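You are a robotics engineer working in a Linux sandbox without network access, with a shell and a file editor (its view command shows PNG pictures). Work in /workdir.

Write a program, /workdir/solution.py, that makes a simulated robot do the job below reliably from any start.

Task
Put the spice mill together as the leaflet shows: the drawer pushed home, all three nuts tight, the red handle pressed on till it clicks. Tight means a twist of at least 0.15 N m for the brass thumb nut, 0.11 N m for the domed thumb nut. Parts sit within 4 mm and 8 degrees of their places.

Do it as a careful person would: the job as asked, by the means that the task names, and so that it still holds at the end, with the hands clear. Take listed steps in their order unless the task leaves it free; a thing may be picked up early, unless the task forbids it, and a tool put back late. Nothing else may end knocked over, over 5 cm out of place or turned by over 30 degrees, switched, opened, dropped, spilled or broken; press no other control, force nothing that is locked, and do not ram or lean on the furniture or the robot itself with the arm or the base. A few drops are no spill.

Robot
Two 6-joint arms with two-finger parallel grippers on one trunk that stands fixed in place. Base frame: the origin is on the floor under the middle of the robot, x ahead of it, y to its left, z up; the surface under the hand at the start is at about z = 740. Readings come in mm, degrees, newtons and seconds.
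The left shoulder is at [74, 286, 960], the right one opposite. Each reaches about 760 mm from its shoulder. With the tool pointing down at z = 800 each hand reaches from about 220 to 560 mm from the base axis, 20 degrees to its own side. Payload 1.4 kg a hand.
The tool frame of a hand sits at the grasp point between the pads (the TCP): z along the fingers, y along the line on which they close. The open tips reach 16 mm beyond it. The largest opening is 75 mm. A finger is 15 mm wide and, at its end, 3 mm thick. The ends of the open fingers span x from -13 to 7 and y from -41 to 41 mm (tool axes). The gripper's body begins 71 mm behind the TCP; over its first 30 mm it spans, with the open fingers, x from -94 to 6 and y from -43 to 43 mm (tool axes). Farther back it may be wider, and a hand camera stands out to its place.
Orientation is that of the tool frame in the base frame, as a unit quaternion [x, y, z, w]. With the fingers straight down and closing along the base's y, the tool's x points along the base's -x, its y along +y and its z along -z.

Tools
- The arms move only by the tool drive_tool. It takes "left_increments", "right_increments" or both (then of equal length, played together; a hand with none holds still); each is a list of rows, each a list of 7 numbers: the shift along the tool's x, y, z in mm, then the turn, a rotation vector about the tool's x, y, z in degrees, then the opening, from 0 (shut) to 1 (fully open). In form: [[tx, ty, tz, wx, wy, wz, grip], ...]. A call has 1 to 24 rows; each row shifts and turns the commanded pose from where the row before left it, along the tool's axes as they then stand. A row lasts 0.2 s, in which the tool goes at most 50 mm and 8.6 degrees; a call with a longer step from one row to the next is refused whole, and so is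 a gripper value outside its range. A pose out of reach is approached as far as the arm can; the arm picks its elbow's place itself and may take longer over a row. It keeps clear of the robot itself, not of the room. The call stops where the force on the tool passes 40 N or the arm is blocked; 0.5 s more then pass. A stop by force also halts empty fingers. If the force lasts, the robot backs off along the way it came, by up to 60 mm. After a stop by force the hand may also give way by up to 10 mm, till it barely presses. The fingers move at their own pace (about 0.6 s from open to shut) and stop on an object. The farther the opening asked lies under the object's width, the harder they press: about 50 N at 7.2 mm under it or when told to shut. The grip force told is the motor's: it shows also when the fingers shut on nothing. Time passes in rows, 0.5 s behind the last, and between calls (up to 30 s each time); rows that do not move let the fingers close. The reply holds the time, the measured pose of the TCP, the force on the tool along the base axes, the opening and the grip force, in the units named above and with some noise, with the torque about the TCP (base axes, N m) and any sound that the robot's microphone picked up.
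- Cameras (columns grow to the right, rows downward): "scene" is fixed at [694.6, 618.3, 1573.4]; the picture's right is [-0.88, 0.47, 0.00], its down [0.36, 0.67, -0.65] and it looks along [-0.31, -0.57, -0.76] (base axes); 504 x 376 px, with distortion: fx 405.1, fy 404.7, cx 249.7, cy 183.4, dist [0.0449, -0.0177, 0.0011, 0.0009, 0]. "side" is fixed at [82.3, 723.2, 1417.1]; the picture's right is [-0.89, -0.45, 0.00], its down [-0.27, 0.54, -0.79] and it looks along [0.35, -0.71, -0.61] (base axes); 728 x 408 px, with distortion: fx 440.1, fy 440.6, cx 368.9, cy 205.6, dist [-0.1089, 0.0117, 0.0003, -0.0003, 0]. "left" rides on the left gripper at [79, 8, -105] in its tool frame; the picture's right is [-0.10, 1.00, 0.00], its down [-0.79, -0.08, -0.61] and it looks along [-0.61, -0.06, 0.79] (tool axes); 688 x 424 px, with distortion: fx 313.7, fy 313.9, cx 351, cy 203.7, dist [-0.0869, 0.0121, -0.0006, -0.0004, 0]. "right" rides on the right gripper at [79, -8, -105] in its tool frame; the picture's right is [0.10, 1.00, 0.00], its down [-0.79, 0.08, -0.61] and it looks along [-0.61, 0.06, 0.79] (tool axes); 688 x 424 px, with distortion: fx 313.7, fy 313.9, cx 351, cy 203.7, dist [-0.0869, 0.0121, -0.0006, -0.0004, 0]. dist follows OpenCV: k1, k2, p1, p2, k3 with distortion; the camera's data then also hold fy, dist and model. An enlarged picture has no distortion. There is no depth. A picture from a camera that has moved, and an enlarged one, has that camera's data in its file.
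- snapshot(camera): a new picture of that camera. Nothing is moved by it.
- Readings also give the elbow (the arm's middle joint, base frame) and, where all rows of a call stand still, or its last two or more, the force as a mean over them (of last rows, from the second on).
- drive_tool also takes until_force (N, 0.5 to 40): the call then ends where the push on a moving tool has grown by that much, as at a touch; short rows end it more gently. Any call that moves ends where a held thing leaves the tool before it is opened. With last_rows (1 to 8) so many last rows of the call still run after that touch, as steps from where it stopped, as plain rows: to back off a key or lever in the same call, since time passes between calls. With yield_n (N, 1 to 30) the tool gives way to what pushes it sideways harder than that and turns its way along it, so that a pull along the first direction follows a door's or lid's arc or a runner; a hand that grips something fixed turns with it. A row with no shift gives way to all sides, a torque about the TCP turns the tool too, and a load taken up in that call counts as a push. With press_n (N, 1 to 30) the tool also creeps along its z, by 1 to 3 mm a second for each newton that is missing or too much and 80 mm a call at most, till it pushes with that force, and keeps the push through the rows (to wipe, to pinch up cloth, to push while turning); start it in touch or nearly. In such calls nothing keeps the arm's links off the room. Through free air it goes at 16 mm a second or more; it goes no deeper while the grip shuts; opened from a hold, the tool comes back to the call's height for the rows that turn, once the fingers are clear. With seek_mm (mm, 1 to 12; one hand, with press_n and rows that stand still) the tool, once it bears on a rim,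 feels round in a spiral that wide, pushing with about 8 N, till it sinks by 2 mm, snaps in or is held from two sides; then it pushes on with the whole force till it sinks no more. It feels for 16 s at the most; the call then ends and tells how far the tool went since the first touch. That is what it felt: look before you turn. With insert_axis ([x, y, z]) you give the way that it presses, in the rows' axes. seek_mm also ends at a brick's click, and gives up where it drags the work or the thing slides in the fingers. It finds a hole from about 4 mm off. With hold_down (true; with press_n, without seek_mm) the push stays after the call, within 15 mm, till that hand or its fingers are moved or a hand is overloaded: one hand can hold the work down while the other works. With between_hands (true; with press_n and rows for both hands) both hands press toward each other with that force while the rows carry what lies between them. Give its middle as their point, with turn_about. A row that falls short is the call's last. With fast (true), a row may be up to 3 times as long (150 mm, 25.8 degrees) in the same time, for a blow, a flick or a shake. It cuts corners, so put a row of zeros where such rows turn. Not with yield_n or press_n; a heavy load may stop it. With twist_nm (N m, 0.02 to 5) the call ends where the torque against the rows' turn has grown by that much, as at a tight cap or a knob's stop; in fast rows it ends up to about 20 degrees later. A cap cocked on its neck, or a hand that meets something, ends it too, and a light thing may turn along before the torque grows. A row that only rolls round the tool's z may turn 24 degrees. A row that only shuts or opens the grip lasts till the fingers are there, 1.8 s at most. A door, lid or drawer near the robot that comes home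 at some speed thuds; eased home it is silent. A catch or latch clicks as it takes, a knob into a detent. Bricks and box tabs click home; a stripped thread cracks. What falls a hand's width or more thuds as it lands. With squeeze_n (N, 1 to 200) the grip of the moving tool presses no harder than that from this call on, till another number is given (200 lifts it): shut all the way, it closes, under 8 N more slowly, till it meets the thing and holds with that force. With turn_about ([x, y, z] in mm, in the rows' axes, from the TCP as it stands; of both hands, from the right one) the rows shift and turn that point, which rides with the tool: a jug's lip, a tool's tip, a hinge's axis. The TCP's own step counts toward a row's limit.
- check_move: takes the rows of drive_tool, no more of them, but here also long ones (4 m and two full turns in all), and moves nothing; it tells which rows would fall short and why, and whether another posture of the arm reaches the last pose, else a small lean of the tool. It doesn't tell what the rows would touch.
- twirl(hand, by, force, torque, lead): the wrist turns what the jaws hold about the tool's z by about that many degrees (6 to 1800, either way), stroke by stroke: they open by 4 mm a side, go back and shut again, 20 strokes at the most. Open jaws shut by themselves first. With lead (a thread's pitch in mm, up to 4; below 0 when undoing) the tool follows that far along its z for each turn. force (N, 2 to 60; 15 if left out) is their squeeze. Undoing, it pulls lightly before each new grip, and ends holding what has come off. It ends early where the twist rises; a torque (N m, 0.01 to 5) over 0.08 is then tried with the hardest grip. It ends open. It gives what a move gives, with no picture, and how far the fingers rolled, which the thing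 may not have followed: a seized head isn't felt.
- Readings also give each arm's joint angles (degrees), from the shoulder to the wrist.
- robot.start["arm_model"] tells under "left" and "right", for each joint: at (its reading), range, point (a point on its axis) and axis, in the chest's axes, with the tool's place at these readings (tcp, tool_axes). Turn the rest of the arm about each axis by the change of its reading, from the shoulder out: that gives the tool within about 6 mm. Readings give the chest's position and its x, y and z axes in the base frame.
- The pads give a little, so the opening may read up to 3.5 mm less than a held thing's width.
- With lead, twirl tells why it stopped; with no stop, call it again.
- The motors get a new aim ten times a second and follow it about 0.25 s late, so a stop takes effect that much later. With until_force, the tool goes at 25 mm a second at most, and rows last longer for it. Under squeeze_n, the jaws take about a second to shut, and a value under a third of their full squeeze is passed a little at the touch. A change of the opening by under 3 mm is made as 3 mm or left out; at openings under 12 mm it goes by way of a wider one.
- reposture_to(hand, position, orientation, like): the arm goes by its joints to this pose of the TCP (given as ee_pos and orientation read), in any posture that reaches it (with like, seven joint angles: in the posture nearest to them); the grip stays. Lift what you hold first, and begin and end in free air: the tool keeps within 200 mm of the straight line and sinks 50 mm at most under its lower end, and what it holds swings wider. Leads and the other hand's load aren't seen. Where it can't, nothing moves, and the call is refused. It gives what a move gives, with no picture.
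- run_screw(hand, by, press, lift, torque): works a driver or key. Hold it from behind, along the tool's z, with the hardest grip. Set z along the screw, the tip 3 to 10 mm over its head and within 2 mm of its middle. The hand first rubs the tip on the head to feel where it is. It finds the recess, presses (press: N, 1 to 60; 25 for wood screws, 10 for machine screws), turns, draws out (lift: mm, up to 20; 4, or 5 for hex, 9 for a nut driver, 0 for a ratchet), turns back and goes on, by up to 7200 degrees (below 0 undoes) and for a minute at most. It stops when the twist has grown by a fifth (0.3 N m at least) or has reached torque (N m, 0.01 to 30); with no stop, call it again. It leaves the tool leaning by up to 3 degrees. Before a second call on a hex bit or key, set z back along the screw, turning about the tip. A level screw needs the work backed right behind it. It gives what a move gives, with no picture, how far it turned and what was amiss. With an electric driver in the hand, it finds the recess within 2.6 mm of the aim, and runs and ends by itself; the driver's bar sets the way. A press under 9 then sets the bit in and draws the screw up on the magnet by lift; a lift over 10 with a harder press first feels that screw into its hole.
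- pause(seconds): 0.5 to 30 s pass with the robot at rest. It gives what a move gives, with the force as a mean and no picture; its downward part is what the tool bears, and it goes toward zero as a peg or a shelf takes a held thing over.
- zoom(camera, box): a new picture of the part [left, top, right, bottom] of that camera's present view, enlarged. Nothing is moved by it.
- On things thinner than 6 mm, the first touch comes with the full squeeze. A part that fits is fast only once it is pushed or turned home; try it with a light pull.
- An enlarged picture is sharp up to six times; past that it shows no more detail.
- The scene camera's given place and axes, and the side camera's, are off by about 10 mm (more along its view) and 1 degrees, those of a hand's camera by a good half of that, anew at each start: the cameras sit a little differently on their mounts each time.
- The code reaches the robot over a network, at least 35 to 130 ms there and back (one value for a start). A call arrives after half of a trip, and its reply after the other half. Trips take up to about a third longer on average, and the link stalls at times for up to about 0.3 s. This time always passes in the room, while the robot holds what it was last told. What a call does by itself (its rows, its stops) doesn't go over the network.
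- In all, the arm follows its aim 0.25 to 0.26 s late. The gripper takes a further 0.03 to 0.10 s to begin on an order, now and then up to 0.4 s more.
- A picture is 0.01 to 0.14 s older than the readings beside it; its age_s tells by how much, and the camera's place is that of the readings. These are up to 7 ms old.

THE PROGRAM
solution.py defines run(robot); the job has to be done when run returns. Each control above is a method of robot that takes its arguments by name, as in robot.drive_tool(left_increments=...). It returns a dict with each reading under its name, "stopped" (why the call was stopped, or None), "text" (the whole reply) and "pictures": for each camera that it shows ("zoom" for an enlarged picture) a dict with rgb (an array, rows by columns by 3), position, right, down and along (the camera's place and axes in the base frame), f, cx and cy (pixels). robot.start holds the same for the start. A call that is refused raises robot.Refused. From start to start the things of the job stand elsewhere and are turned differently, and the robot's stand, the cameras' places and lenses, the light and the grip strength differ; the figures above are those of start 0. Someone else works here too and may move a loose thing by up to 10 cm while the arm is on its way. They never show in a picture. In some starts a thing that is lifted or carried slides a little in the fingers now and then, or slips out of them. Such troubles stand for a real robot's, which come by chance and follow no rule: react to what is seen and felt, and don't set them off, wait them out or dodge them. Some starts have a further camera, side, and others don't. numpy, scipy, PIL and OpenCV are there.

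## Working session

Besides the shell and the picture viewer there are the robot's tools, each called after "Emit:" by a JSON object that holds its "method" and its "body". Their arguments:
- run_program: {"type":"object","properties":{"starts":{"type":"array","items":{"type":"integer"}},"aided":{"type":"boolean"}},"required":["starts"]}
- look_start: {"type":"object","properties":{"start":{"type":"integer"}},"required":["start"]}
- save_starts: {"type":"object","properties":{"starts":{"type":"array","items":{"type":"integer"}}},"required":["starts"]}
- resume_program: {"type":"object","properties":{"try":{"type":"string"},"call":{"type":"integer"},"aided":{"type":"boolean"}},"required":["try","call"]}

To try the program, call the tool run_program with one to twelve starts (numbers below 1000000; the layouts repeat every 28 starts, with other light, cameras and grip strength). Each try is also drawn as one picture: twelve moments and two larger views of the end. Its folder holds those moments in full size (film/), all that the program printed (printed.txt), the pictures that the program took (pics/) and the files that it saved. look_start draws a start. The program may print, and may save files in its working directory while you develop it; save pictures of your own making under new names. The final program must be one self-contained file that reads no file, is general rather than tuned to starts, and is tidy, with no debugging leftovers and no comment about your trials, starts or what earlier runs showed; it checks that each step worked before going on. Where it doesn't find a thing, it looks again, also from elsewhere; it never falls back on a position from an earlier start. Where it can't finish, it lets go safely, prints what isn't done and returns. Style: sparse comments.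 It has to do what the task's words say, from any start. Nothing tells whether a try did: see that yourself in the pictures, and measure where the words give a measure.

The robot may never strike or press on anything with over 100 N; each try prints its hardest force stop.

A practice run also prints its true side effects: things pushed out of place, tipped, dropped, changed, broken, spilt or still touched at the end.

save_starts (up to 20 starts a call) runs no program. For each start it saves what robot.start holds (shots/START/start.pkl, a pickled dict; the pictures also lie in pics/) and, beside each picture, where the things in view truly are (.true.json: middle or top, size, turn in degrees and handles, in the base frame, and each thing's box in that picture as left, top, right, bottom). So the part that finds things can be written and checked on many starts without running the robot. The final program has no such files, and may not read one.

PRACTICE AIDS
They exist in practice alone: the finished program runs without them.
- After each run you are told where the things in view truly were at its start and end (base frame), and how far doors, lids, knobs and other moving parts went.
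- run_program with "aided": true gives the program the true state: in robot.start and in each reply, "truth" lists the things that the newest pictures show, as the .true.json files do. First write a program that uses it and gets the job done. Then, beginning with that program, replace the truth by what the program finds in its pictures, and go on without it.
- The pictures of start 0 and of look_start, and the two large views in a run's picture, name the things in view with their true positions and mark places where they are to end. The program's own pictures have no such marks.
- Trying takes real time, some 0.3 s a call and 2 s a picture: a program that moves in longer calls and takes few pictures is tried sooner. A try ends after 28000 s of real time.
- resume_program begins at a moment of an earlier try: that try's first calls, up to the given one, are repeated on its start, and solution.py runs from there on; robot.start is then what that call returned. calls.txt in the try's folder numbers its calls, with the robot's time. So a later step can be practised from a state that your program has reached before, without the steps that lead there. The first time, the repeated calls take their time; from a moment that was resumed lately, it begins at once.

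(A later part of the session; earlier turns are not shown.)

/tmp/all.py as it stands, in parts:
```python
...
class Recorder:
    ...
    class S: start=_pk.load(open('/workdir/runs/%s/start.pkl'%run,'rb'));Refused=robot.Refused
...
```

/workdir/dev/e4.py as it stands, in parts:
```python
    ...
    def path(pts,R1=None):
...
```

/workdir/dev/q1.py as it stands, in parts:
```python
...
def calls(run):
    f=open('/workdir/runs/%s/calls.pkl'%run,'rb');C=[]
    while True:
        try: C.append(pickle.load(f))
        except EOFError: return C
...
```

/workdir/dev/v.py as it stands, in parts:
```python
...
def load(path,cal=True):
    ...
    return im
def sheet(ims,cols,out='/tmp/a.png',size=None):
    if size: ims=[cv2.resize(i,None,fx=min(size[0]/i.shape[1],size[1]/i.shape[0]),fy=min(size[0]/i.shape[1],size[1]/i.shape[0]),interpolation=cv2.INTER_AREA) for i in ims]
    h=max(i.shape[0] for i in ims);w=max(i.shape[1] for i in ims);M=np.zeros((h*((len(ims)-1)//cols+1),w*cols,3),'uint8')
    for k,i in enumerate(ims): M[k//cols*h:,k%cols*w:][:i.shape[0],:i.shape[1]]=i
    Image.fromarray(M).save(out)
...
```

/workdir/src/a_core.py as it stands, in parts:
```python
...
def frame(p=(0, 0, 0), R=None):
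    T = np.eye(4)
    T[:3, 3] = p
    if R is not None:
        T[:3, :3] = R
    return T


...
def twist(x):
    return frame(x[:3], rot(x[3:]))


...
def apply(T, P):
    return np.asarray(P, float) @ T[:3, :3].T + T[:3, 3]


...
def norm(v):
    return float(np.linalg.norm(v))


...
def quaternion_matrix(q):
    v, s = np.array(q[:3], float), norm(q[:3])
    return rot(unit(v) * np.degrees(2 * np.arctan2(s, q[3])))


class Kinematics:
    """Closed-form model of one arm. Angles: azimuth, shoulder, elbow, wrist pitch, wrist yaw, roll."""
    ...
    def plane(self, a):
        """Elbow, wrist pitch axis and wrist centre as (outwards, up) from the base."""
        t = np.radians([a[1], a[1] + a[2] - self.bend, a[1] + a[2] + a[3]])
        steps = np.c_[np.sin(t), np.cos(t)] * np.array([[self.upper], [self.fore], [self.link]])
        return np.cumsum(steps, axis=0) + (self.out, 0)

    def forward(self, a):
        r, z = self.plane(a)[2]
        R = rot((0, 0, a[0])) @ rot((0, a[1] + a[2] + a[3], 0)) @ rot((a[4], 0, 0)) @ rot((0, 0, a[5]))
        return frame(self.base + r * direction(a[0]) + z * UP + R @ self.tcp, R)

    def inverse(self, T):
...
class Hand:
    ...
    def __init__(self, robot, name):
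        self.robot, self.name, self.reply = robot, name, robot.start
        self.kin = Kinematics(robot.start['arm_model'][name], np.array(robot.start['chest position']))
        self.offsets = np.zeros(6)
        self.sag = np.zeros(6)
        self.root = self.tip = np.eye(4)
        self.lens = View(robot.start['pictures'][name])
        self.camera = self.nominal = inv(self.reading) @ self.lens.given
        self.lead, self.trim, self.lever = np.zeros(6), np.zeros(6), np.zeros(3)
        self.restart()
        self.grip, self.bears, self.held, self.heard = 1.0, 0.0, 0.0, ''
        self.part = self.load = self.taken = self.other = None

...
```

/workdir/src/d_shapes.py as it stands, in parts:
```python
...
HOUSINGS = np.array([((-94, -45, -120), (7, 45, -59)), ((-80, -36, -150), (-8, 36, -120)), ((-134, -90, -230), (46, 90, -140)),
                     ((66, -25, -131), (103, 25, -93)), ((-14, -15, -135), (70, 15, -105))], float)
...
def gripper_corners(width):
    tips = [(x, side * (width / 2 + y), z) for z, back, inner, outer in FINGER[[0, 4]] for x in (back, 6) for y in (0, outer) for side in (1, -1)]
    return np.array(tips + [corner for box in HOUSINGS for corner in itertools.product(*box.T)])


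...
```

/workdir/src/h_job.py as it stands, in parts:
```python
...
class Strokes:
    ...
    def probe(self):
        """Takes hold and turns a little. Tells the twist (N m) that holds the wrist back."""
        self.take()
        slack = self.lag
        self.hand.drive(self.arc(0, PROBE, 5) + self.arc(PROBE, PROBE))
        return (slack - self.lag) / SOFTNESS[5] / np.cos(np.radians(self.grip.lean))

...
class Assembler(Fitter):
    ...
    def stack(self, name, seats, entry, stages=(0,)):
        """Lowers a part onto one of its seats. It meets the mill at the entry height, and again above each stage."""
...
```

```bash
cd /workdir/dev; export OMP_NUM_THREADS=1; cat > t12.py <<'E'
from v import *
import pickle,collections,re
from scipy.optimize import differential_evolution
out=pickle.load(open('../runs/032_start0/probe.pkl','rb'))
s=pickle.load(open('/workdir/shots/0/start.pkl','rb'))
K={n:Kinematics(s['arm_model'][n],np.array(s['chest position'])) for n in('left','right')}
bad=np.array(['short' in o[3] for o in out])
Ts=np.array([K[o[0]].forward(o[2]) for o in out]);base=np.array([K[o[0]].base for o in out])
A=np.array([o[2] for o in out]);pl=np.array([K[o[0]].plane(o[2]) for o in out])
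img=np.full((800,1500,3),255,np.uint8)
sh=[float((re.findall(r'short by ([\d.]+) mm',o[3]) or [0])[-1]) for o in out]
for a,p,b,T,B,q in zip(A,pl,bad,Ts,base,sh):
    c=(0,0,255) if b else (0,160,0)
    x=apply(T,gripper_corners(40)[:32])
    low=(x[(x[:,2]<860)&(abs(x[:,1])<480),0].min(initial=999)<185)
    if low: continue
    cv2.circle(img,(int(p[1,0]*2),int(500-p[1,1]*2)),3,c,-1)
    cv2.circle(img,(int(900+a[1]*6),int(800-(a[2]-60)*6)),3,c,-1)
for x in range(0,300,50): cv2.putText(img,str(x),(2*x,795),0,.5,(0,0,0))
for z in range(-100,250,50): cv2.putText(img,str(z),(0,500-z*2),0,.5,(0,0,0))
for x in range(-40,90,20): cv2.putText(img,str(x),(900+6*x,795),0,.5,(0,0,0))
for z in range(60,180,10): cv2.putText(img,str(z),(1450,800-(z-60)*6),0,.5,(0,0,0))
cv2.imwrite('/tmp/a.png',img)
E
python3 t12.py 2>&1 | tail -50
```

```text
(no output)
```

View /tmp/a.png

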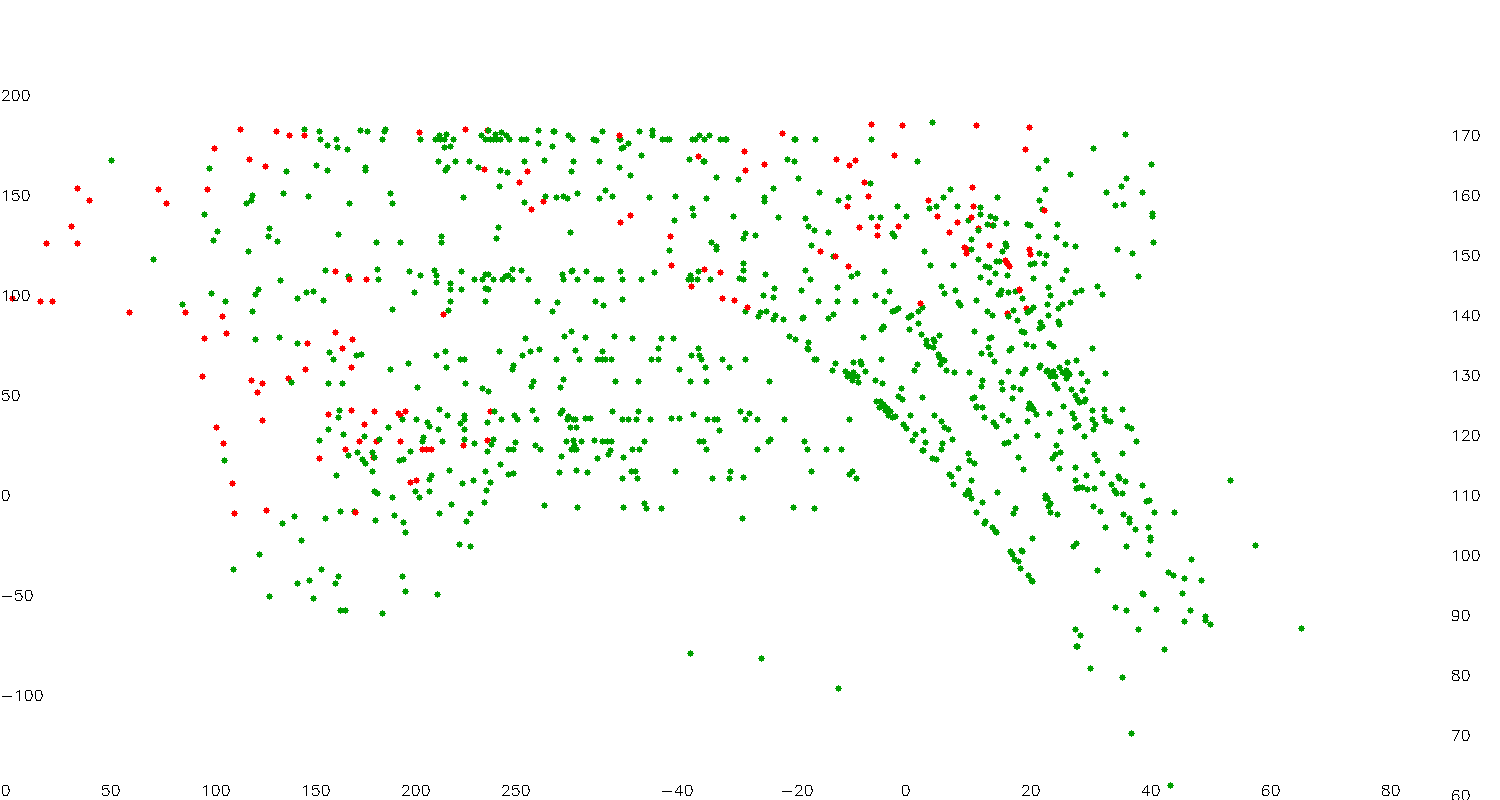

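```bash
cd /workdir/dev; export OMP_NUM_THREADS=1; cat > t12.py <<'E'
from v import *
import pickle,collections,re
from scipy.optimize import differential_evolution
out=pickle.load(open('../runs/032_start0/probe.pkl','rb'))
s=pickle.load(open('/workdir/shots/0/start.pkl','rb'))
K={n:Kinematics(s['arm_model'][n],np.array(s['chest position'])) for n in('left','right')}
bad=np.array(['short' in o[3] for o in out])
Ts=np.array([K[o[0]].forward(o[2]) for o in out]);base=np.array([K[o[0]].base for o in out])
cor=np.array([c for i in(0,1) for c in itertools.product(*HOUSINGS[i].T)]+list(gripper_corners(40)[:16]))
P=np.einsum('nij,kj->nki',Ts[:,:3,:3],cor)+Ts[:,None,:3,3]
at=lambda p:np.einsum('nij,j->ni',Ts[:,:3,:3],np.array(p,float))+Ts[:,:3,3]
W=at(-K['left'].tcp)
def box(P,X,Z,Y):
    d=np.stack([P[...,0]-X,P[...,2]-Z,abs(P[...,1])-Y],-1);return np.linalg.norm(np.maximum(d,0),axis=-1)+np.minimum(d.max(-1),0)
def cyl(P,B,R,Z):
    d=np.stack([np.linalg.norm((P-B)[...,:2],axis=-1)-R,P[...,2]-Z],-1);return np.linalg.norm(np.maximum(d,0),axis=-1)+np.minimum(d.max(-1),0)
def dist(x):
    X,Z,R,Z1,rw,rc,Y,cx,cz=x;C=at((cx,0,cz))
    return np.c_[box(P,X,Z,Y).min(1),box(W,X,Z,Y)-rw,cyl(P,base[:,None],R,Z1).min(1),cyl(W,base,R,Z1)-rw,box(C,X,Z,Y)-rc,cyl(C,base,R,Z1)-rc]
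def loss(x):
    d=dist(x).min(1)*np.where(bad,-1,1)
    return np.minimum(np.logaddexp(0,-d/3),4).sum()
r=differential_evolution(loss,[(150,200),(820,880),(20,120),(900,1150),(0,70),(0,50),(420,520),(20,110),(-150,-50)],maxiter=80,popsize=10,seed=1)
print(r.x.round(1),r.fun);D=dist(r.x);d=D.min(1)
print('err',((d<0)!=bad).sum(),'missed bad',np.sort(d[bad])[-25:].round(),'false',np.sort(d[~bad])[:25].round())
print(np.bincount(D.argmin(1)[bad]))
for i in np.where(bad&(d>6))[0]: print(out[i][0],Ts[i][:3,3].round(),out[i][2].round(),D[i].round(),re.findall(r'short by ([\d.]+) mm and ([\d.]+)',out[i][3]))
E
python3 t12.py 2>&1 | tail -40
```

```text
[ 175.4  869.3   75.1 1067.5   24.8    0.   437.    84.  -117.1] 90.17465892179493
err 37 missed bad [-2. -2. -2. -2. -2. -1. -1. -1. -0.  1.  1.  1.  2.  3.  3.  4.  4.  5.  6.  7.  7.  9.  9. 10. 10.] false [-29. -21. -17. -13. -10.  -9.  -7.  -5.  -5.  -4.  -4.  -4.  -3.  -2.  -2.  -1.  -1.  -1.  -1.  -0.  -0.   0.   0.   0.   1.]
[90  1  8  3 82 15]
right [ 217. -203.  900.] [ 49. -47. 156.  37.  28.  36.] [ 48. 159.   9.  20.  62.  11.] [('58.0', '13.0')]
right [206.  10. 830.] [ 70.  30. 102.  48.  -0. -44.] [  7. 103. 230. 273. 102. 221.] [('22.0', '5.0')]
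right [ 287. -292.  760.] [  3.  11. 152.   2.   9.  30.] [ 52.  96.  92. 119.   9.  65.] [('6.0', '0.0')]
right [ 294. -493.  745.] [-40.  22. 152. -27.  -2.  -3.] [ 53.  61. 151. 147.  10.  93.] [('7.0', '1.0')]
right [ 179. -225.  900.] [ 66. -30. 148.  68.  42.  98.] [ 15. 159.   7.  26.  62.  71.] [('4.0', '2.0')]
right [ 208. -383.  830.] [-44. -11. 151.  40.   0.  76.] [ 10. 103.  50.  75. 108. 116.] [('20.0', '9.0')]
```

```bash
cd /workdir; cat show.sh; grep -n "" runs/031_start33/out.txt | sed -n '/===== step 8/,$p' | cut -c1-210 | head -60
```

```text
#!/bin/sh
# show.sh run [pattern to leave out]
grep -v -E "${2:-NOTHING}" /workdir/runs/$1/out.txt | sed 's/trim.*//; s/stopped in row/STOP/; s/(\(right\|left\) hand).*measured one//' | cut -c1-190
353:[700 1308s] ===== step 8 put the first brass nut on
354:[700 1308s] route first brass nut right 0 1.27 0.69 True [308.53 -14.75 830.17] 1.0
355:[704 1324s] examine first brass nut [0.5] [289.54 174.43 749.23] [-0.78 -0.56 -0.47] 1.0
356:[709 1333s] pick first brass nut right 0 off [-2.23  3.01  2.62] width 21.4
357:[712 1339s] load first brass nut [0.76] (array([-2.37,  0.02, -0.41]), array([ 0.51, -0.42, -0.01]))
358:[712 1339s] mill [0.64] [-0.56 -1.8  -0.2 ] [-0.45 -0.15 -0.46]
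359:[717 1349s] load first brass nut [0.79] (array([-0.16, -0.02,  0.08]), array([0.33, 0.15, 0.  ]))
360:[717 1349s] mill [0.61] [-0.52 -0.51 -0.2 ] [-0.67 -0.16  0.2 ]
361:[717 1349s] above [ 1.05 -0.64 14.11]
362:[721 1357s] load first brass nut [0.79] (array([-0.04, -0.01,  0.05]), array([ 0.16,  0.02, -0.  ]))
363:[721 1357s] mill [0.6] [ 0.37 -0.44 -0.17] [-0.59 -0.21 -0.03]
364:[721 1357s] above [-0.9  -1.19 14.57]
365:[725 1365s] load first brass nut [0.79] (array([ 0.01, -0.02, -0.  ]), array([ 0.09, -0.06,  0.  ]))
366:[725 1365s] mill [0.61] [-0.01 -1.03 -0.02] [-0.61 -0.13  0.01]
367:[725 1365s] above [-1.26 -1.9  12.54]
368:[726 1367s] sink 4.2 [-0.3  -0.36  2.72]
369:[727 1368s] sink 0 [ 0.09  0.79 -0.01]
370:[731 1371s] mill [0.66] [-0.27 -0.69 -0.07] [-0.49 -0.1   0.14]
371:[731 1371s] on mill first brass nut 0.83 [-53.79  53.46  89.78] [ 0.6  -0.21 -0.03]
372:[731 1371s] === state 8 cpu 136
373:[731 1371s] ===== step 9 tighten the first brass nut
374:[731 1371s] strokes right 0 176 148
375:[733 1376s] mill [0.61] [-0.19  0.09  0.48] [-0.3  -0.25  0.58]
376:[737 1383s] stroke 1 0.0 0.46 0.03
377:[740 1386s] mill [0.64] [ 0.38 -2.05 -0.23] [-0.03 -0.51  0.34]
378:[740 1386s] on mill first brass nut 0.78 [-53.45  54.14  88.91] [-0.47  0.86  0.17]
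379:[744 1393s] mill [0.58] [ 0.2   0.71 -0.38] [-0.17 -0.31 -0.05]
380:[744 1393s] on mill first brass nut 0.7 [-52.75  53.9   90.65] [0.55 1.31 0.13]
381:[744 1393s] on mill first brass nut 0.7 [-52.76  53.87  90.71] [0.51 1.38 0.19]
382:[744 1393s] TROUBLE Trouble('the first brass nut has not gone down its thread') tighten_brass:1747 < attempt:2103
383:[747 1398s] strokes right 0 176 148
384:[749 1400s] mill [0.56] [ 1.29 -1.24  0.34] [-0.07 -0.18  0.14]
385:[753 1407s] stroke 1 0.0 0.6 0.02
386:[756 1410s] mill [0.62] [-0.11 -0.74  0.03] [-0.08 -0.41  0.27]
387:[756 1410s] on mill first brass nut 0.78 [-53.67  54.13  88.26] [-0.56  0.68 -0.13]
388:[760 1417s] mill [0.58] [ 0.07  0.36 -0.27] [-0.25 -0.3  -0.04]
389:[760 1417s] on mill first brass nut 0.61 [-52.78  53.82  91.08] [ 0.55  1.45 -0.04]
390:[760 1417s] on mill first brass nut 0.6 [-52.79  53.8   91.13] [ 0.53  1.49 -0.1 ]
391:[760 1417s] TROUBLE Trouble('the first brass nut has not gone down its thread') tighten_brass:1747 < attempt:2103
392:[763 1422s] strokes right 0 176 148
393:[765 1424s] mill [0.57] [ 1.41 -1.24  0.43] [-0.09 -0.22  0.22]
394:[769 1431s] stroke 1 0.0 0.52 -0.01
395:[772 1434s] mill [0.62] [-0.38 -0.62 -0.16] [-0.1  -0.44  0.1 ]
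396:[772 1434s] on mill first brass nut 0.76 [-53.55  54.22  88.47] [-0.17  0.79  0.12]
397:[776 1442s] mill [0.57] [-0.26  0.12 -0.42] [-0.27 -0.23  0.06]
398:[776 1442s] on mill first brass nut 0.75 [-52.46  53.81  91.47] [ 0.69  1.47 -0.09]
399:[776 1442s] on mill first brass nut 0.76 [-52.44  53.79  91.56] [ 0.68  1.44 -0.05]
400:[776 1442s] TROUBLE Trouble('the first brass nut has not gone down its thread') tighten_brass:1747 < attempt:2103
401:[779 1446s] strokes right 0 176 148
402:[781 1449s] mill [0.57] [ 1.57 -1.19  0.11] [-0.21 -0.22  0.22]
403:[785 1455s] stroke 1 0.0 0.56 0.0
404:[788 1458s] mill [0.63] [ 0.02 -0.42 -0.2 ] [-0.1  -0.48 -0.17]
405:[788 1458s] on mill first brass nut 0.77 [-53.56  54.13  88.54] [-0.35  0.76 -0.02]
406:[792 1466s] mill [0.59] [ 0.13  1.01 -0.52] [-0.25 -0.45  0.08]
407:[792 1466s] on mill first brass nut 0.63 [-52.84  53.96  90.52] [ 0.61  1.22 -0.01]
408:[792 1466s] on mill first brass nut 0.64 [-52.85  53.95  90.64] [ 0.6   1.31 -0.06]
409:[792 1466s] TROUBLE Trouble('the first brass nut has not gone down its thread') tighten_brass:1747 < attempt:2103
410:[795 1470s] strokes right 0 176 148
411:[797 1473s] mill [0.56] [ 1.47 -1.03  0.66] [-0.18 -0.27  0.18]
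412:[801 1479s] stroke 1 0.0 0.56 0.03
```

```bash
cd /workdir; cat src/f_sight.py; cat dev/q1.py dev/dbg.py dev/aid.py
```

```text
# ---------------------------------------------------------------- looking

SURVEY = ((250, -560, 930, -25, 0), (410, -540, 925, -75, 0), (430, -420, 925, 45, 0), (250, -340, 925, 10, -8), (380, -300, 945, 0, 15),
          (430, -230, 925, -65, 0), (330, -260, 905, 105, 0), (420, -110, 925, 75, 0), (250, -130, 930, 25, 0), (330, -30, 935, -20, 0))
FINGER_ENDS = ((0, -48, -25), (0, 48, -25), (0, -40, 16), (0, 40, 16))


class Lookout(Finder):
    """Keeps the poses of the parts up to date."""

    def tour(self, hand, raised=0):
        """Takes a hand's camera over its half of the table, picture by picture."""
        self.use(hand)
        side, cloud = hand.kin.sign, self.cloud()
        for x, y, z, yaw, lean in SURVEY:
            y = y if side > 0 else -y - 50 * (y < -400) - 50 * (y < -500)
            angles = hand.reach(pointing((x, y, z), side * yaw, lean))
            for angles in hand.ascent(angles, 1050):
                tool = hand.pose_at(angles)
                if tool[2, 3] > max(z + raised - 1, self.safe_height()) and self.gap(tool, cloud, 0, 75) > 20:
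                    self.travel(hand, tool)
                    yield hand.look()
                    break

    def survey(self):
        """Looks over the table, calibrates the arms on the pictures and finds everything in them."""
        views, mounted = [], []
        for hand in self.hands[::-1]:
            hand.fingers(75)
            for count, view in enumerate(self.tour(hand)):
                views.append(view)
                if count > 2 and hand not in mounted and find_mount(hand, hand.look(apply(hand.pose, FINGER_ENDS))):
                    mounted.append(hand)
        if len(mounted) < 2:
            raise Trouble('a hand camera does not show its fingers')
        calibrate(self.hands, [view.hand.locate(view) for view in views])
        dump(self, 'calibrated')
        for part, candidates in self.find_all(views).items():
            self.confirm(part, candidates)
        for part in self.parts.values():
            if part.pose is None:
                self.search(part)

    def vantages(self, points, distance, *but):
        """Free hands and their poses for a clear view of some points, the best first and each from another side."""
        point, points = points.mean(0), points[::len(points) // 60 + 1]
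        cloud, meshes, lowest, found = self.cloud(), self.near(point, *but), self.safe_height(), []
        for hand, yaw, lean, far in itertools.product(self.hands, range(0, 360, 30), (0, 18, 34), (1, 1.3, 1.7, 2.2)):
            tool = pointing(point, yaw, lean)
            tool = moved(tool, point - apply(tool @ hand.camera, unit((0, -0.3, 1)) * distance * far))
            if hand.part is None and tool[2, 3] > lowest and hand.slack(tool) > 4:
                shows = 1 - hidden((tool @ hand.camera)[:3, 3], points, meshes).mean() if meshes else 1
                found.append((far + lean / 100 + norm(tool[:3, 3] - hand.pose[:3, 3]) / 1000 - 1.5 * np.log(shows + 0.01), yaw, hand, tool))
        taken = []
        for _, yaw, hand, tool in sorted(found, key=score):
            if all(abs(wrap(yaw - other)) > 45 for other in taken) and self.gap(tool, cloud, 0, 75) > 15:
                taken.append(yaw)
                yield hand, tool

    def views_of(self, points, count, distance, *but, pad=None):
        """Pictures of some points from several sides, enlarged round them if a margin is given."""
        views = []
        for hand, tool in list(itertools.islice(self.vantages(points, distance, *but), count)):
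            self.use(hand)
            self.travel(hand, tool)
            views.append(hand.look(points, pad) if pad else hand.look())
        if not views:
            raise Trouble('a place is out of the cameras\' sight')
        return views

    def examine(self, part, views, reach):
        """How well enlarged pictures show a loose part at or near its pose, and its pose in them."""
        found = [self.adjust(part, views, part.pose, 5)]
        if found[0][0] < 0.5:
            found.append(self.identify(part, views, part.middle, reach))
        seen, pose = max(found, key=score)
        note('examine', part.name, np.array([f[0] for f in found]), apply(pose, part.box.mean(0)), apply(pose, part.box.mean(0)) - part.middle, pose[2, 2])
        DEBUG(views[-1], [(part.shape, pose)], 'examine %s %.2f' % (part.name, seen))
        return seen, pose

    def confirm(self, part, candidates):
        """Takes a close look at the likely places of a part until one is certain. Tells whether the part was found."""
        found = [(0.24, None)]
        for seen, part.pose in candidates[:4]:
            if seen > SURE:
                found.append((seen, part.pose))
            elif not self.overlaps(part, part.pose):
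                views = self.views_of(apply(part.pose, part.cloud), 2, 170 + part.radius, part, pad=18)
                found.append(self.examine(part, views, 10))
            if found[-1][0] > 0.38:
                break
        part.pose = max(found, key=score)[1]
        if part is self.body and part.pose is not None:
            self.set_mill(level(part.pose, TABLE))
        return part.pose is not None

    def search(self, part):
        """Looks for a part round the place where it was last seen, and then all over the table. Tells whether it was found."""
        if part.last is not None:
            views = self.views_of(np.array([np.r_[part.last[:2], TABLE + 20] + 60 * direction(a) for a in AROUND]), 4, 290)
            part.last = None
            if self.confirm(part, self.candidates(part, views, Chart(views))):
                return True
        self.tours += 1
        views = [view for hand in self.hands if hand.part is None for view in self.tour(hand, self.tours % 2 * 24)]
        return self.confirm(part, self.candidates(part, views, Chart(views)))

    def find(self, part):
        if part.pose is None and not self.search(part):
            raise Trouble('the %s is nowhere to be seen' % part.name)

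    def inspect(self, hand, part):
        """Looks at a loose part from where the hand is and corrects its pose."""
        seen, pose = self.examine(part, [hand.look(part.corners(part.pose), 16)], 12)
        if seen < 0.27:
            self.lose(part, part.middle)
            raise Trouble('the %s is not where it was' % part.name)
        part.pose = pose

    def sight_mill(self, view, spread=4.0, but=None):
        """Corrects the mill's pose from a picture."""
        mill, found = [part for part in self.mill() if part is not but], []
        self.set_mill(level(self.body.pose @ shift(z=75), TABLE))
        for size in (spread, 10.0):
            found.append(refit([part.mesh for part in mill], [view], self.body.pose @ shift(z=75), (size, size, 0.8, 0.3, 0.3, size * 0.7),
                               self.near(self.body.middle, *mill), 3 * (size > 2)))
            if found[0][0] > 0.45:
                break
        seen, motion = max(found, key=score)
        note('mill', np.array([f[0] for f in found]), (motion @ self.body.pose)[:3, 3] - self.body.pose[:3, 3], rotvec(motion))
        DEBUG(view, [(Shape(*[p.mesh for p in mill]), motion)], 'mill %.2f' % seen) if seen < 0.45 else 0
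        if seen < 0.3:
            self.lose(self.body, self.body.middle)
            raise Trouble('the mill is not where it was')
        self.set_mill(motion @ self.body.pose)

    def sight_load(self, hand, view, spread=1.0):
        """Corrects the held part's pose in the fingers from a picture."""
        part, found = hand.part, []
        for size in (spread, 3.5):
            found.append(refit([part.shape.at(view.tool @ hand.load)], [view], view.tool @ shift(z=11),
                               (1.5 * size, 0.4, 1.5 * size, 0.8, 3 * size, 0.8 if part.spin else 2),
                               self.near(view.tool[:3, 3], part), 3 * (size > 0.6)))
            if found[0][0] > 0.5:
                break
        seen, motion = max(found, key=score)
        note('load', part.name, np.array([f[0] for f in found]), (lambda c: (c[:3, 3], rotvec(c)))(inv(view.tool @ shift(z=11)) @ motion @ view.tool @ shift(z=11)))
        if seen > 0.25:
            hand.load = inv(view.tool) @ motion @ view.tool @ hand.load

    def sight_on_mill(self, part, views, seat, spread):
        """How well a part shows near a place on the mill, and its pose there."""
        pose = self.body.pose @ seat
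        seen, motion = refit([part.shape.at(pose)], views, self.body.pose @ frame(seat[:3, 3]), spread, self.near(pose[:3, 3], part))
        note('on mill', part.name, seen, (inv(self.body.pose) @ motion @ pose)[:3, 3], rotvec(motion))
        DEBUG(views[-1], [(part.shape, motion @ pose)], 'on mill %s %.2f' % (part.name, seen))
        return seen, inv(self.body.pose) @ motion @ pose

    def measure(self, part, seat, way, hand=None):
        """Looks how far a part stands off its seat on the way by which it goes there. Infinite if it is not on that way."""
        spread, seen, found = (*(0.7 + 2.3 * np.abs(unit(way))), 1.5, 1.5, 2), 0, seat
        if hand:
            view = hand.look(part.corners(self.body.pose @ seat), 30)
            self.sight_mill(view, but=part)
            seen, found = self.sight_on_mill(part, [view], seat, spread)
        if seen < 0.4 or norm((found - seat)[:3, 3]) > 2.2:
            views = self.views_of(apply(self.body.pose @ seat, part.cloud), 2, 180 + part.radius / 2, part, pad=40)
            self.sight_mill(views[-1], but=part)
            seats = [frame(share * way) @ seat for share in np.linspace(0, 1, int(norm(way) / 9) + 2)]
            seen, found = max((self.sight_on_mill(part, views, guess, spread) for guess in seats), key=score)
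        return (found - seat)[:3, 3] @ unit(way) if seen > 0.25 else np.inf

    def sight_crank(self, view):
        """Finds which way the crank points and how far it droops."""
        crank, handle = self.parts['crank'], self.parts['handle']
        self.sight_mill(view, but=crank)
        found = [(0.0, None)]
        for yaw in sorted(range(-180, 180, 10), key=abs):
            if max(found, key=score)[0] < 0.55:
                seat = turn(z=yaw) @ crank.seat
                seen, motion = refit([crank.shape.at(self.body.pose @ seat)], [view], self.body.pose @ seat @ shift(z=5), (0.5, 0.5, 0.7, 1, 2.5, 4),
                                     self.near(crank.middle, crank, handle), 2)
                found.append((seen, inv(self.body.pose) @ motion @ self.body.pose @ seat))
        seen, seat = max(found, key=score)
        note('crank', seen, heading(seat[:3, 0]), seat[:3, 3], 'droop', np.degrees(-seat[2, 0]), len(found))
        DEBUG(view, [(crank.shape, self.body.pose @ seat)], 'crank %.2f' % seen)
        if seen < 0.3:
            raise Trouble('the crank does not show on the mill')
        if handle.seat is not None:
            handle.seat = seat @ inv(crank.seat) @ handle.seat
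        crank.seat = seat
        self.set_mill(self.body.pose)
import pickle,sys
def calls(run):
    f=open('/workdir/runs/%s/calls.pkl'%run,'rb');C=[]
    while True:
        try: C.append(pickle.load(f))
        except EOFError: return C
if __name__=='__main__':
    C=calls(sys.argv[1]);lo,hi=int(sys.argv[2]),int(sys.argv[3]);names=sys.argv[4:]
    for k,(n,a,r) in enumerate(C):
        if lo<=k<=hi and n in('zoom','snapshot'):
            print(k,[(t['name'][:10],t['yaw'],t.get('tilt'),t.get('centre')) for t in r.get('truth',[]) if any(x in t['name'] for x in names)])
import os as _os, traceback as _tb, sys as _sys
_N=[0]
def DEBUG(view,items,text):
    im=view.rgb.copy()
    for n,(shape,T) in enumerate(items):
        try: e=Edges(view,shape,T,[s.at(t) for m,(s,t) in enumerate(items) if m!=n],spacing=7,most=1000)
        except Exception: continue
        for u in e.uv: cv2.circle(im,tuple(int(v) for v in np.round(u*16)),14,[(0,255,0),(255,0,255),(0,255,255)][n%3],-1,cv2.LINE_AA,4)
    c=_LOG[1].calls if _LOG[1] else 0
    cv2.putText(im,'%d %s'%(c,text),(3,18),0,.7,(255,255,0),2,cv2.LINE_AA)
    _N[0]+=1;cv2.imwrite('d%04d_%03d.jpg'%(c,_N[0]),im[...,::-1])
def WHERE():
    return ' < '.join('%s:%d'%(f.name,f.lineno) for f in _tb.extract_tb(_sys.exc_info()[2])[::-1][:6])
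def TELL(B,hand):
    if not _LOG[1] or not _LOG[1].truth: return
    p=B.parts['domed nut'];hand.look(p.corners(p.pose),90)
    T={t['name'][:6]:t for t in _LOG[1].truth}
    if 'domed ' in T and 'burr s' in T: note('rel',wrap(T['domed ']['yaw']-T['burr s']['yaw']),'spindle',T['burr s']['yaw'],[(t['yaw'],t['tilt']) for n,t in T.items() if n in ('iron c','wooden')])
def dump(B,tag):
    S={'hands':[{k:(v.name if k=='part' and v else v._replace(hand=None,grip=tuple(v.grip))[:] if k=='taken' and v else v) for k,v in vars(h).items() if k not in('robot','reply','kin','lens','other')} for h in B.hands],
       'parts':{n:{k:v for k,v in vars(p).items() if k in('pose','seat','last')} for n,p in B.parts.items()},'boards':B.boards,'more':{k:getattr(B,k) for k in('reserved','clutter','tours','blocked')},'calls':_LOG[1].calls}
    _pk.dump(S,open('state_%s.pkl'%tag,'wb'));note('=== state',tag,'cpu %.0f'%_time.process_time())
def restore(B,path):
    S=_pk.load(open(path,'rb'))
    for h,v in zip(B.hands,S['hands']):
        vars(h).update(v);h.part=h.part and B.parts[h.part];h.taken=h.taken and Option(h.taken[0],h,Grip(*h.taken[2]),*h.taken[3:])
    for n,v in S['parts'].items(): vars(B.parts[n]).update(v)
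    if S['boards']: B.set_boards(*S['boards'])
    vars(B).update(S['more']);_LOG[1].calls=S['calls']
def resumed(robot,run,tag):
    class S: start=_pk.load(open('/workdir/runs/%s/start.pkl'%run,'rb'));Refused=robot.Refused
    B=Assembler(S)
    for h in B.hands: h.robot,h.reply=robot,robot.start
    restore(B,f'/workdir/runs/{run}/state_{tag}.pkl');return B
# development only: fills the bench from the truth
NAMES={'wooden mill body':('body',90,(-1,0)),'mill drawer':('drawer',90,(-36.5,0)),'ring burr':('ring burr',0,(0,0)),'burr spindle':('spindle',0,(0,0)),'iron hopper':('hopper',0,(0,0)),
 'white spacer':('spacer',0,(0,0)),'brass setting wheel':('wheel',0,(0,0)),'iron crank':('crank',0,(-42.5,0)),'domed thumb nut':('domed nut',0,(0,0)),'red crank handle':('handle',0,(0,0)),
 'washer':('washer',0,(0,0)),'brass thumb nut':('brass nut',0,(0,0))}
def from_truth(B,things,G=np.eye(4)):
    seen=set();bd={}
    for t in things:
        if 'board' in t['name']: bd[t['name'][0]]=G@standing([*t['centre'][:2],750],wrap(t['yaw'],90));continue
        if t['name'] not in NAMES: continue
        n,dy,o=NAMES[t['name']]
        if n in('washer','brass nut'): n=('second ' if n in seen else 'first ')+n;seen.add(n.split(' ',1)[1])
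        p=B.parts[n];c=np.array(t['centre'],float)
        if t['tilt']>45: p.pose=G@lying(p,c-UP*p.radius,t['yaw'])
        else: p.pose=G@standing(np.r_[c[:2],t['foot_top_z'][0] if t['tilt']<4 else c[2]-p.height/2],t['yaw']+dy)@shift(*o)
        p.tilt=t['tilt']
    B.set_boards(bd['g'],bd['c'])
def shot_truth(s):
    import json,glob
    T={}
    for f in glob.glob(f'/workdir/shots/{s}/pics/*.true.json'):
        for t in json.load(open(f))['things']: T[t['name'],round(t['centre'][0]),round(t['centre'][1])]=t
    return list(T.values())
```

```bash
cd /workdir/dev; export OMP_NUM_THREADS=1; cat q2.py; cat > q3.py <<'E'
import sys
from q1 import calls
C=calls(sys.argv[1]);s=sys.argv[2];lo,hi=map(int,sys.argv[3:5])
for k in range(lo,hi+1):
    n,a,r=C[k]
    if n!='drive_tool': print(k,n);continue
    rows=a.get(s+'_increments')
    print(k,len(rows) if rows else 'other',{x:y for x,y in a.items() if 'incr' not in x},r[s+'_ee_pos'],r[s+'_joint angles'],r[s+'_contact_force'],r[s+'_ft_torque'][2],r[s+'_grip_width'],r['stopped'] or '',r.get('heard') or '', 'REACH' if 'reach' in r['text'] else '')
E
python3 q3.py 031_start33 right 728 740; python3 q1.py 031_start33 720 745 brass wooden
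```

```text
from q1 import *
import numpy as np
exec(open('../src/a_core.py').read())
np.set_printoptions(suppress=True,precision=1,linewidth=200)
run,side,lo,hi=sys.argv[1],sys.argv[2],int(sys.argv[3]),int(sys.argv[4])
C=calls(run);S=C[0][2]
kin=Kinematics(S['arm_model'][side],np.array(S['chest position']))
rd=lambda r:frame(r[side+'_ee_pos'],quaternion_matrix(r[side+'_orientation']))
aim=rd(S)
for k,(n,a,r) in enumerate(C):
    if n!='drive_tool': continue
    for row in a.get(side+'_increments',[]): aim=aim@twist(np.r_[np.round(row[:3],1),np.round(row[3:6],2)])
    if r['stopped']: aim=rd(r)
    if lo<=k<=hi and side+'_increments' in a:
        A=kin.inverse(aim)
        print(k,aim[:3,3],(rd(r)-aim)[:3,3],A,A is not None and kin.inverse(rd(r))-A,r[side+'_contact_force'],[l for l in r['text'].split('\n') if not l.startswith(('time','left','right','chest'))])
728 1 {} [292.8, 1.1, 852.5] [51.8, 35.9, 0.0, 86.1, 55.6, 88.0, -3.6] [3.8, 1.9, 2.9] 0.05 21.4   
729 2 {} [290.6, -1.4, 850.1] [51.8, 36.0, 0.0, 86.8, 55.5, 87.9, -3.7] [0.0, -0.1, 0.5] 0.05 31.5   
730 3 {} [291.3, -2.6, 872.8] [51.7, 34.7, 0.0, 83.5, 60.4, 87.9, -3.8] [-1.5, -0.9, -1.0] -0.01 31.5   
731 zoom
732 17 {} [295.4, -11.9, 869.9] [56.6, 20.2, 0.0, 106.3, 51.3, 89.0, -112.3] [-0.4, 0.8, -0.7] -0.08 34.4   
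733 zoom
734 5 {} [293.9, -11.7, 846.3] [56.8, 22.3, 0.0, 109.2, 46.2, 89.0, -112.2] [-0.2, -0.4, 0.0] -0.07 34.4   
735 10 {} [295.0, -12.1, 846.0] [56.6, 22.6, 0.0, 108.9, 46.5, 89.0, -112.3] [0.8, 0.6, 0.1] -0.09 34.4   
736 2 {} [295.3, -9.4, 846.5] [56.6, 22.9, 0.0, 108.2, 46.8, 88.5, -112.3] [0.6, -0.4, -0.7] -0.12 21.6   
737 4 {} [293.4, -8.1, 846.6] [57.2, 24.2, 0.0, 106.3, 47.7, 88.5, -104.3] [-0.8, -1.4, 1.0] 0.03 21.6   
738 3 {'fast': True} [293.4, -8.1, 847.4] [57.2, 23.9, 0.0, 106.5, 47.8, 88.5, -105.5] [-0.8, -0.2, 0.5] 0.03 33.6   
739 4 {} [295.3, -7.9, 884.8] [57.0, 21.0, 0.0, 101.5, 55.7, 88.6, -105.5] [-0.9, -0.5, -0.7] 0.01 33.6   
740 zoom
721 [('wooden mil', -87.0, 0, [360.0, -55.0, 790.0]), ('brass sett', 38.0, 0, [326.0, -513.0, 754.0]), ('brass thum', -162.0, 1, [301.0, -6.0, 853.0]), ('brass thum', 26.0, 0, [490.0, 335.0, 760.0])]
725 [('wooden mil', -87.0, 0, [360.0, -55.0, 790.0]), ('brass sett', 38.0, 0, [326.0, -513.0, 754.0]), ('brass thum', -162.0, 1, [301.0, -6.0, 851.0]), ('brass thum', 26.0, 0, [490.0, 335.0, 760.0])]
731 [('wooden mil', -87.0, 0, [360.0, -55.0, 790.0]), ('brass sett', 38.0, 0, [326.0, -513.0, 754.0]), ('brass thum', -162.0, 0, [302.0, -4.0, 839.0]), ('brass thum', 26.0, 0, [490.0, 335.0, 760.0])]
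733 [('wooden mil', -87.0, 0, [360.0, -55.0, 790.0]), ('brass sett', 38.0, 0, [326.0, -513.0, 754.0]), ('brass thum', -162.0, 0, [302.0, -4.0, 839.0]), ('brass thum', 26.0, 0, [490.0, 335.0, 760.0])]
740 [('wooden mil', -86.0, 0, [360.0, -56.0, 790.0]), ('brass sett', 38.0, 0, [326.0, -513.0, 754.0]), ('brass thum', -170.0, 0, [301.0, -6.0, 839.0]), ('brass thum', 26.0, 0, [490.0, 335.0, 760.0])]
742 [('wooden mil', -86.0, 0, [360.0, -56.0, 790.0]), ('brass sett', 38.0, 0, [326.0, -513.0, 754.0]), ('brass thum', -170.0, 0, [301.0, -6.0, 839.0]), ('brass thum', 26.0, 0, [490.0, 335.0, 760.0])]
744 [('wooden mil', -86.0, 0, [360.0, -56.0, 790.0]), ('brass sett', 38.0, 0, [326.0, -513.0, 754.0]), ('brass thum', -170.0, 0, [301.0, -6.0, 839.0]), ('brass thum', 26.0, 0, [490.0, 335.0, 760.0])]
```

```bash
cd /workdir/dev; export OMP_NUM_THREADS=1; python3 q2.py 031_start33 right 732 739 | cut -c1-200;python3 q2.py 031_start33 right 750 754 | cut -c1-200; cd ../runs; for d in 031*; do echo $d; grep -A3 'strokes ' $d/out.txt | grep -E 'strokes|stroke [12] ' | head -6| cut -d']' -f2 | tr '\n' ';'; echo; done
```

```text
732 [295.5  -9.1 872.1] [-0.1 -2.8 -2.2] [  56.7   20.2  105.9   51.4   -0.9 -114.1] [-0.2  0.2  0.3 -0.2 -0.1  1.7] [-0.4, 0.8, -0.7] []
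734 [293.8 -10.  844.3] [ 0.1 -1.7  2. ] [  56.9   22.9  109.    46.2   -0.9 -113.7] [-0.1 -0.5  0.2 -0.  -0.1  1.5] [-0.2, -0.4, 0.0] []
735 [295.1  -9.4 846.9] [-0.1 -2.7 -0.9] [  56.7   22.6  108.8   46.4   -1.  -113.8] [-0.2  0.   0.2 -0.  -0.   1.5] [0.8, 0.6, 0.1] []
736 [296.7  -7.1 848.9] [-1.4 -2.3 -2.4] [  56.6   22.8  107.9   47.1   -1.2 -114.8] [-0.   0.1  0.3 -0.3 -0.3  2.5] [0.6, -0.4, -0.7] []
737 [294.7  -6.5 848. ] [-1.3 -1.6 -1.4] [  57.3   24.4  105.8   47.9   -1.2 -104.1] [-0.1 -0.2  0.6 -0.2 -0.3 -0.2] [-0.8, -1.4, 1.0] []
738 [294.6  -8.1 848.1] [-1.2  0.  -0.7] [  57.1   23.9  106.5   47.7   -1.2 -105.7] [ 0.   0.2 -0.1  0.3 -0.3  0.2] [-0.8, -0.2, 0.5] []
739 [296.7  -7.9 887.8] [-1.4 -0.  -3. ] [  56.9   20.4  101.7   55.4   -1.2 -105.7] [ 0.1  0.6 -0.1  0.2 -0.1  0.1] [-0.9, -0.5, -0.7] []
750 [296.1 -13.3 844.1] [ 0.2 -0.4  1.7] [  56.3   22.6  109.5   46.    -0.9 -114.2] [ 0.  -0.3  0.1 -0.2  0.   1.8] [-1.0, 0.6, 0.8] []
751 [295.7 -11.6 846.8] [-0.7 -2.2 -1.6] [  56.5   22.3  109.2   46.2   -1.  -114.1] [ 0.1  0.3 -0.1  0.2  0.2  1.8] [-0.5, -0.4, 0.1] []
752 [297.5  -9.9 849.3] [-1.5 -1.  -3. ] [  56.2   22.3  108.6   46.7   -1.3 -115.2] [ 0.3  0.3  0.3 -0.7  0.   2.9] [-1.3, -0.4, -0.3] []
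753 [295.5  -9.2 848.5] [-0.8 -0.6 -2.6] [  56.9   23.8  106.5   47.6   -1.3 -104.5] [-0.1  0.   0.6 -0.5 -0.2 -0.6] [0.1, 0.0, 0.1] []
754 [295.8 -10.9 849.1] [-0.8 -1.1 -2.7] [  56.7   23.1  107.3   47.2   -1.3 -106.5] [ 0.   0.3  0.3 -0.2  0.1 -0.1] [-0.1, -0.1, -0.5] []
031_start28

031_start31
 strokes right 0 168 140; stroke 1 0.0 0.09 0.03; stroke 2 9.77 -0.03 0.0; strokes right 0 64 156; stroke 1 0.0 0.03 0.0; stroke 2 155.58 0.04 0.03;
031_start32

031_start33
 strokes right 0 176 148; stroke 1 0.0 0.46 0.03; strokes right 0 176 148; stroke 1 0.0 0.6 0.02; strokes right 0 176 148; stroke 1 0.0 0.52 -0.01;
031_start34

031_start35
 strokes right 18 140 220; stroke 1 0.0 0.02 0.01; stroke 2 219.95 0.06 0.03; strokes right 0 64 172; stroke 1 0.0 0.0 0.01; stroke 2 171.91 -0.03 0.05;
031_start36

031_start37
 strokes right 0 164 140; stroke 1 0.0 0.06 0.07; stroke 2 140.06 0.1 0.03; strokes right 0 68 164; stroke 1 0.0 -0.01 0.03; stroke 2 163.81 -0.01 -0.06;
031_start38
 strokes right 0 160 136; stroke 1 0.0 0.06 0.01; stroke 2 136.0 0.07 0.03; strokes right 0 60 164; stroke 1 0.0 0.02 0.01; stroke 2 163.79 0.03 0.03;
031_start39

031_start40
 strokes right 0 168 140; stroke 1 0.0 -0.0 0.02; stroke 2 140.13 -0.0 0.01; strokes right 0 68 160; stroke 1 0.0 0.0 0.05; stroke 2 159.4 0.01 -0.02;
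031_start41
 strokes right 0 160 136; stroke 1 0.0 0.01 0.06; stroke 2 135.93 -0.06 0.02; strokes right 0 64 164; stroke 1 0.0 0.04 0.04; stroke 2 163.59 -0.01 0.01;
```

```bash
cd /workdir/dev; export OMP_NUM_THREADS=1; cat > q4.py <<'E'
from q1 import *
import numpy as np,glob,os
exec(open('../src/a_core.py').read())
np.set_printoptions(suppress=True,precision=1,linewidth=200)
for d in sorted(glob.glob('../runs/031*')):
  run=os.path.basename(d);C=calls(run);S=C[0][2];st=pickle.load(open(d+'/state_calibrated.pkl','rb'))
  for i,side in enumerate(('left','right')):
    kin=Kinematics(S['arm_model'][side],np.array(S['chest position']))
    rd=lambda r:frame(r[side+'_ee_pos'],quaternion_matrix(r[side+'_orientation']))
    aim=rd(S);L=[]
    for k,(n,a,r) in enumerate(C):
        if n!='drive_tool': continue
        for row in a.get(side+'_increments',[]): aim=aim@twist(np.r_[np.round(row[:3],1),np.round(row[3:6],2)])
        if r['stopped']: aim=rd(r)
        A=kin.inverse(aim);R=kin.inverse(rd(r))
        if side+'_increments' in a and A is not None and R is not None: L.append(np.r_[A,R])
    L=np.array(L)
    print(run[4:],side,'J5 cmd/read',L[:,3].max().round(1),L[:,9].max().round(1),'roll',L[:,5].min().round(1),L[:,11].min().round(1),'|',L[:,5].max().round(1),L[:,11].max().round(1),'elbow',L[:,2].max().round(1),L[:,8].max().round(1),'offs',st['hands'][i]['offsets'])
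E
python3 q4.py
```

```text
start28 left J5 cmd/read 80.8 80.6 roll -104.1 -104.2 | 87.3 87.0 elbow 137.6 137.2 offs [-1.2  0.4  0.6 -2.   0.  -2.6]
start28 right J5 cmd/read 82.9 82.8 roll -100.8 -100.8 | 94.7 94.9 elbow 119.7 119.6 offs [-0.3  0.8  0.4  1.2  2.8 -5.4]
start31 left J5 cmd/read 84.2 84.0 roll -109.7 -109.7 | 111.1 111.3 elbow 142.9 142.8 offs [-0.3  0.3  0.4 -2.  -0.7  2.9]
start31 right J5 cmd/read 86.4 86.4 roll -112.5 -112.4 | 113.0 112.3 elbow 143.1 143.0 offs [-0.1  0.2  0.4 -1.1  1.4 -0.7]
start32 left J5 cmd/read 81.4 85.2 roll -106.3 -106.5 | 112.5 112.6 elbow 160.8 157.7 offs [ 0.   0.4  0.4 -0.2  1.5  3.5]
start32 right J5 cmd/read 80.8 80.4 roll -87.4 -87.2 | 102.8 102.4 elbow 128.8 129.0 offs [ 0.1 -0.1  0.6  0.3  0.9  1.4]
start33 left J5 cmd/read 85.9 86.2 roll -71.6 -71.5 | 112.2 112.1 elbow 141.8 141.9 offs [-1.4  0.1 -0.2 -3.7  2.   2.7]
start33 right J5 cmd/read 83.1 83.1 roll -115.4 -112.4 | 94.0 93.8 elbow 134.5 134.2 offs [-1.9  0.9  0.6  1.   0.5 -7.7]
start34 left J5 cmd/read 78.1 78.2 roll -69.7 -69.4 | 87.3 87.2 elbow 119.7 119.5 offs [-0.8  0.2  1.  -0.6  1.4 -1.3]
start34 right J5 cmd/read 82.8 82.9 roll -87.4 -87.1 | 111.5 110.9 elbow 154.4 151.9 offs [-2.1  0.3  0.8  2.5 -1.6  1.1]
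start35 left J5 cmd/read 80.0 80.3 roll -69.6 -69.2 | 87.3 87.2 elbow 119.5 119.1 offs [-1.6 -0.6  0.6 -2.  -0.2  0.3]
start35 right J5 cmd/read 81.0 80.7 roll -112.6 -112.9 | 114.5 114.4 elbow 145.8 145.7 offs [-2.7 -0.5  0.6  2.1 -2.3  2. ]
start36 left J5 cmd/read 77.5 83.7 roll -104.2 -104.9 | 94.4 94.0 elbow 157.2 153.5 offs [ 0.6 -0.   0.4  0.8  0.2  0.9]
start36 right J5 cmd/read 80.8 81.2 roll -104.8 -104.6 | 90.2 90.4 elbow 126.2 126.1 offs [ 0.7  0.2  0.6 -0.3  0.9 -0.1]
start37 left J5 cmd/read 81.1 80.2 roll -71.3 -71.4 | 87.4 87.2 elbow 141.0 140.9 offs [1.3 0.5 0.8 1.4 2.  1.7]
start37 right J5 cmd/read 87.1 87.5 roll -112.0 -112.1 | 113.4 113.5 elbow 140.8 140.7 offs [ 0.3  0.4  0.4 -0.5 -1.1  0.6]
start38 left J5 cmd/read 83.7 84.0 roll -69.7 -69.3 | 90.9 90.6 elbow 122.1 122.1 offs [-0.3  0.5  0.6 -1.   3.  -3.4]
start38 right J5 cmd/read 83.0 83.6 roll -114.9 -115.3 | 112.4 111.9 elbow 138.4 138.1 offs [-0.8  0.5  0.7  1.8  1.5 -0.9]
start39 left J5 cmd/read 80.1 79.5 roll -69.6 -69.5 | 90.3 90.5 elbow 119.6 119.3 offs [-0.9  0.2  0.7  1.7 -2.1 -3.4]
start39 right J5 cmd/read 84.3 84.1 roll -108.3 -108.2 | 93.7 93.6 elbow 142.3 142.3 offs [-1.2  0.2  0.9  2.4 -2.5 -1.3]
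start40 left J5 cmd/read 82.2 82.2 roll -89.4 -89.3 | 88.3 88.3 elbow 150.2 150.0 offs [-1.   0.8  0.6  0.7 -3.6  1.9]
start40 right J5 cmd/read 81.8 81.9 roll -112.3 -112.4 | 115.2 114.5 elbow 130.7 130.3 offs [-0.6  0.7  0.3  1.2 -3.  -0.3]
start41 left J5 cmd/read 83.6 82.9 roll -114.3 -114.2 | 113.2 113.0 elbow 119.5 119.5 offs [ 0.4  0.5  0.4 -0.8 -0.4 -2.5]
start41 right J5 cmd/read 86.4 87.8 roll -111.7 -111.7 | 115.1 114.7 elbow 148.2 148.1 offs [-0.2  0.2  0.1 -1.7 -1.9  1.3]
```

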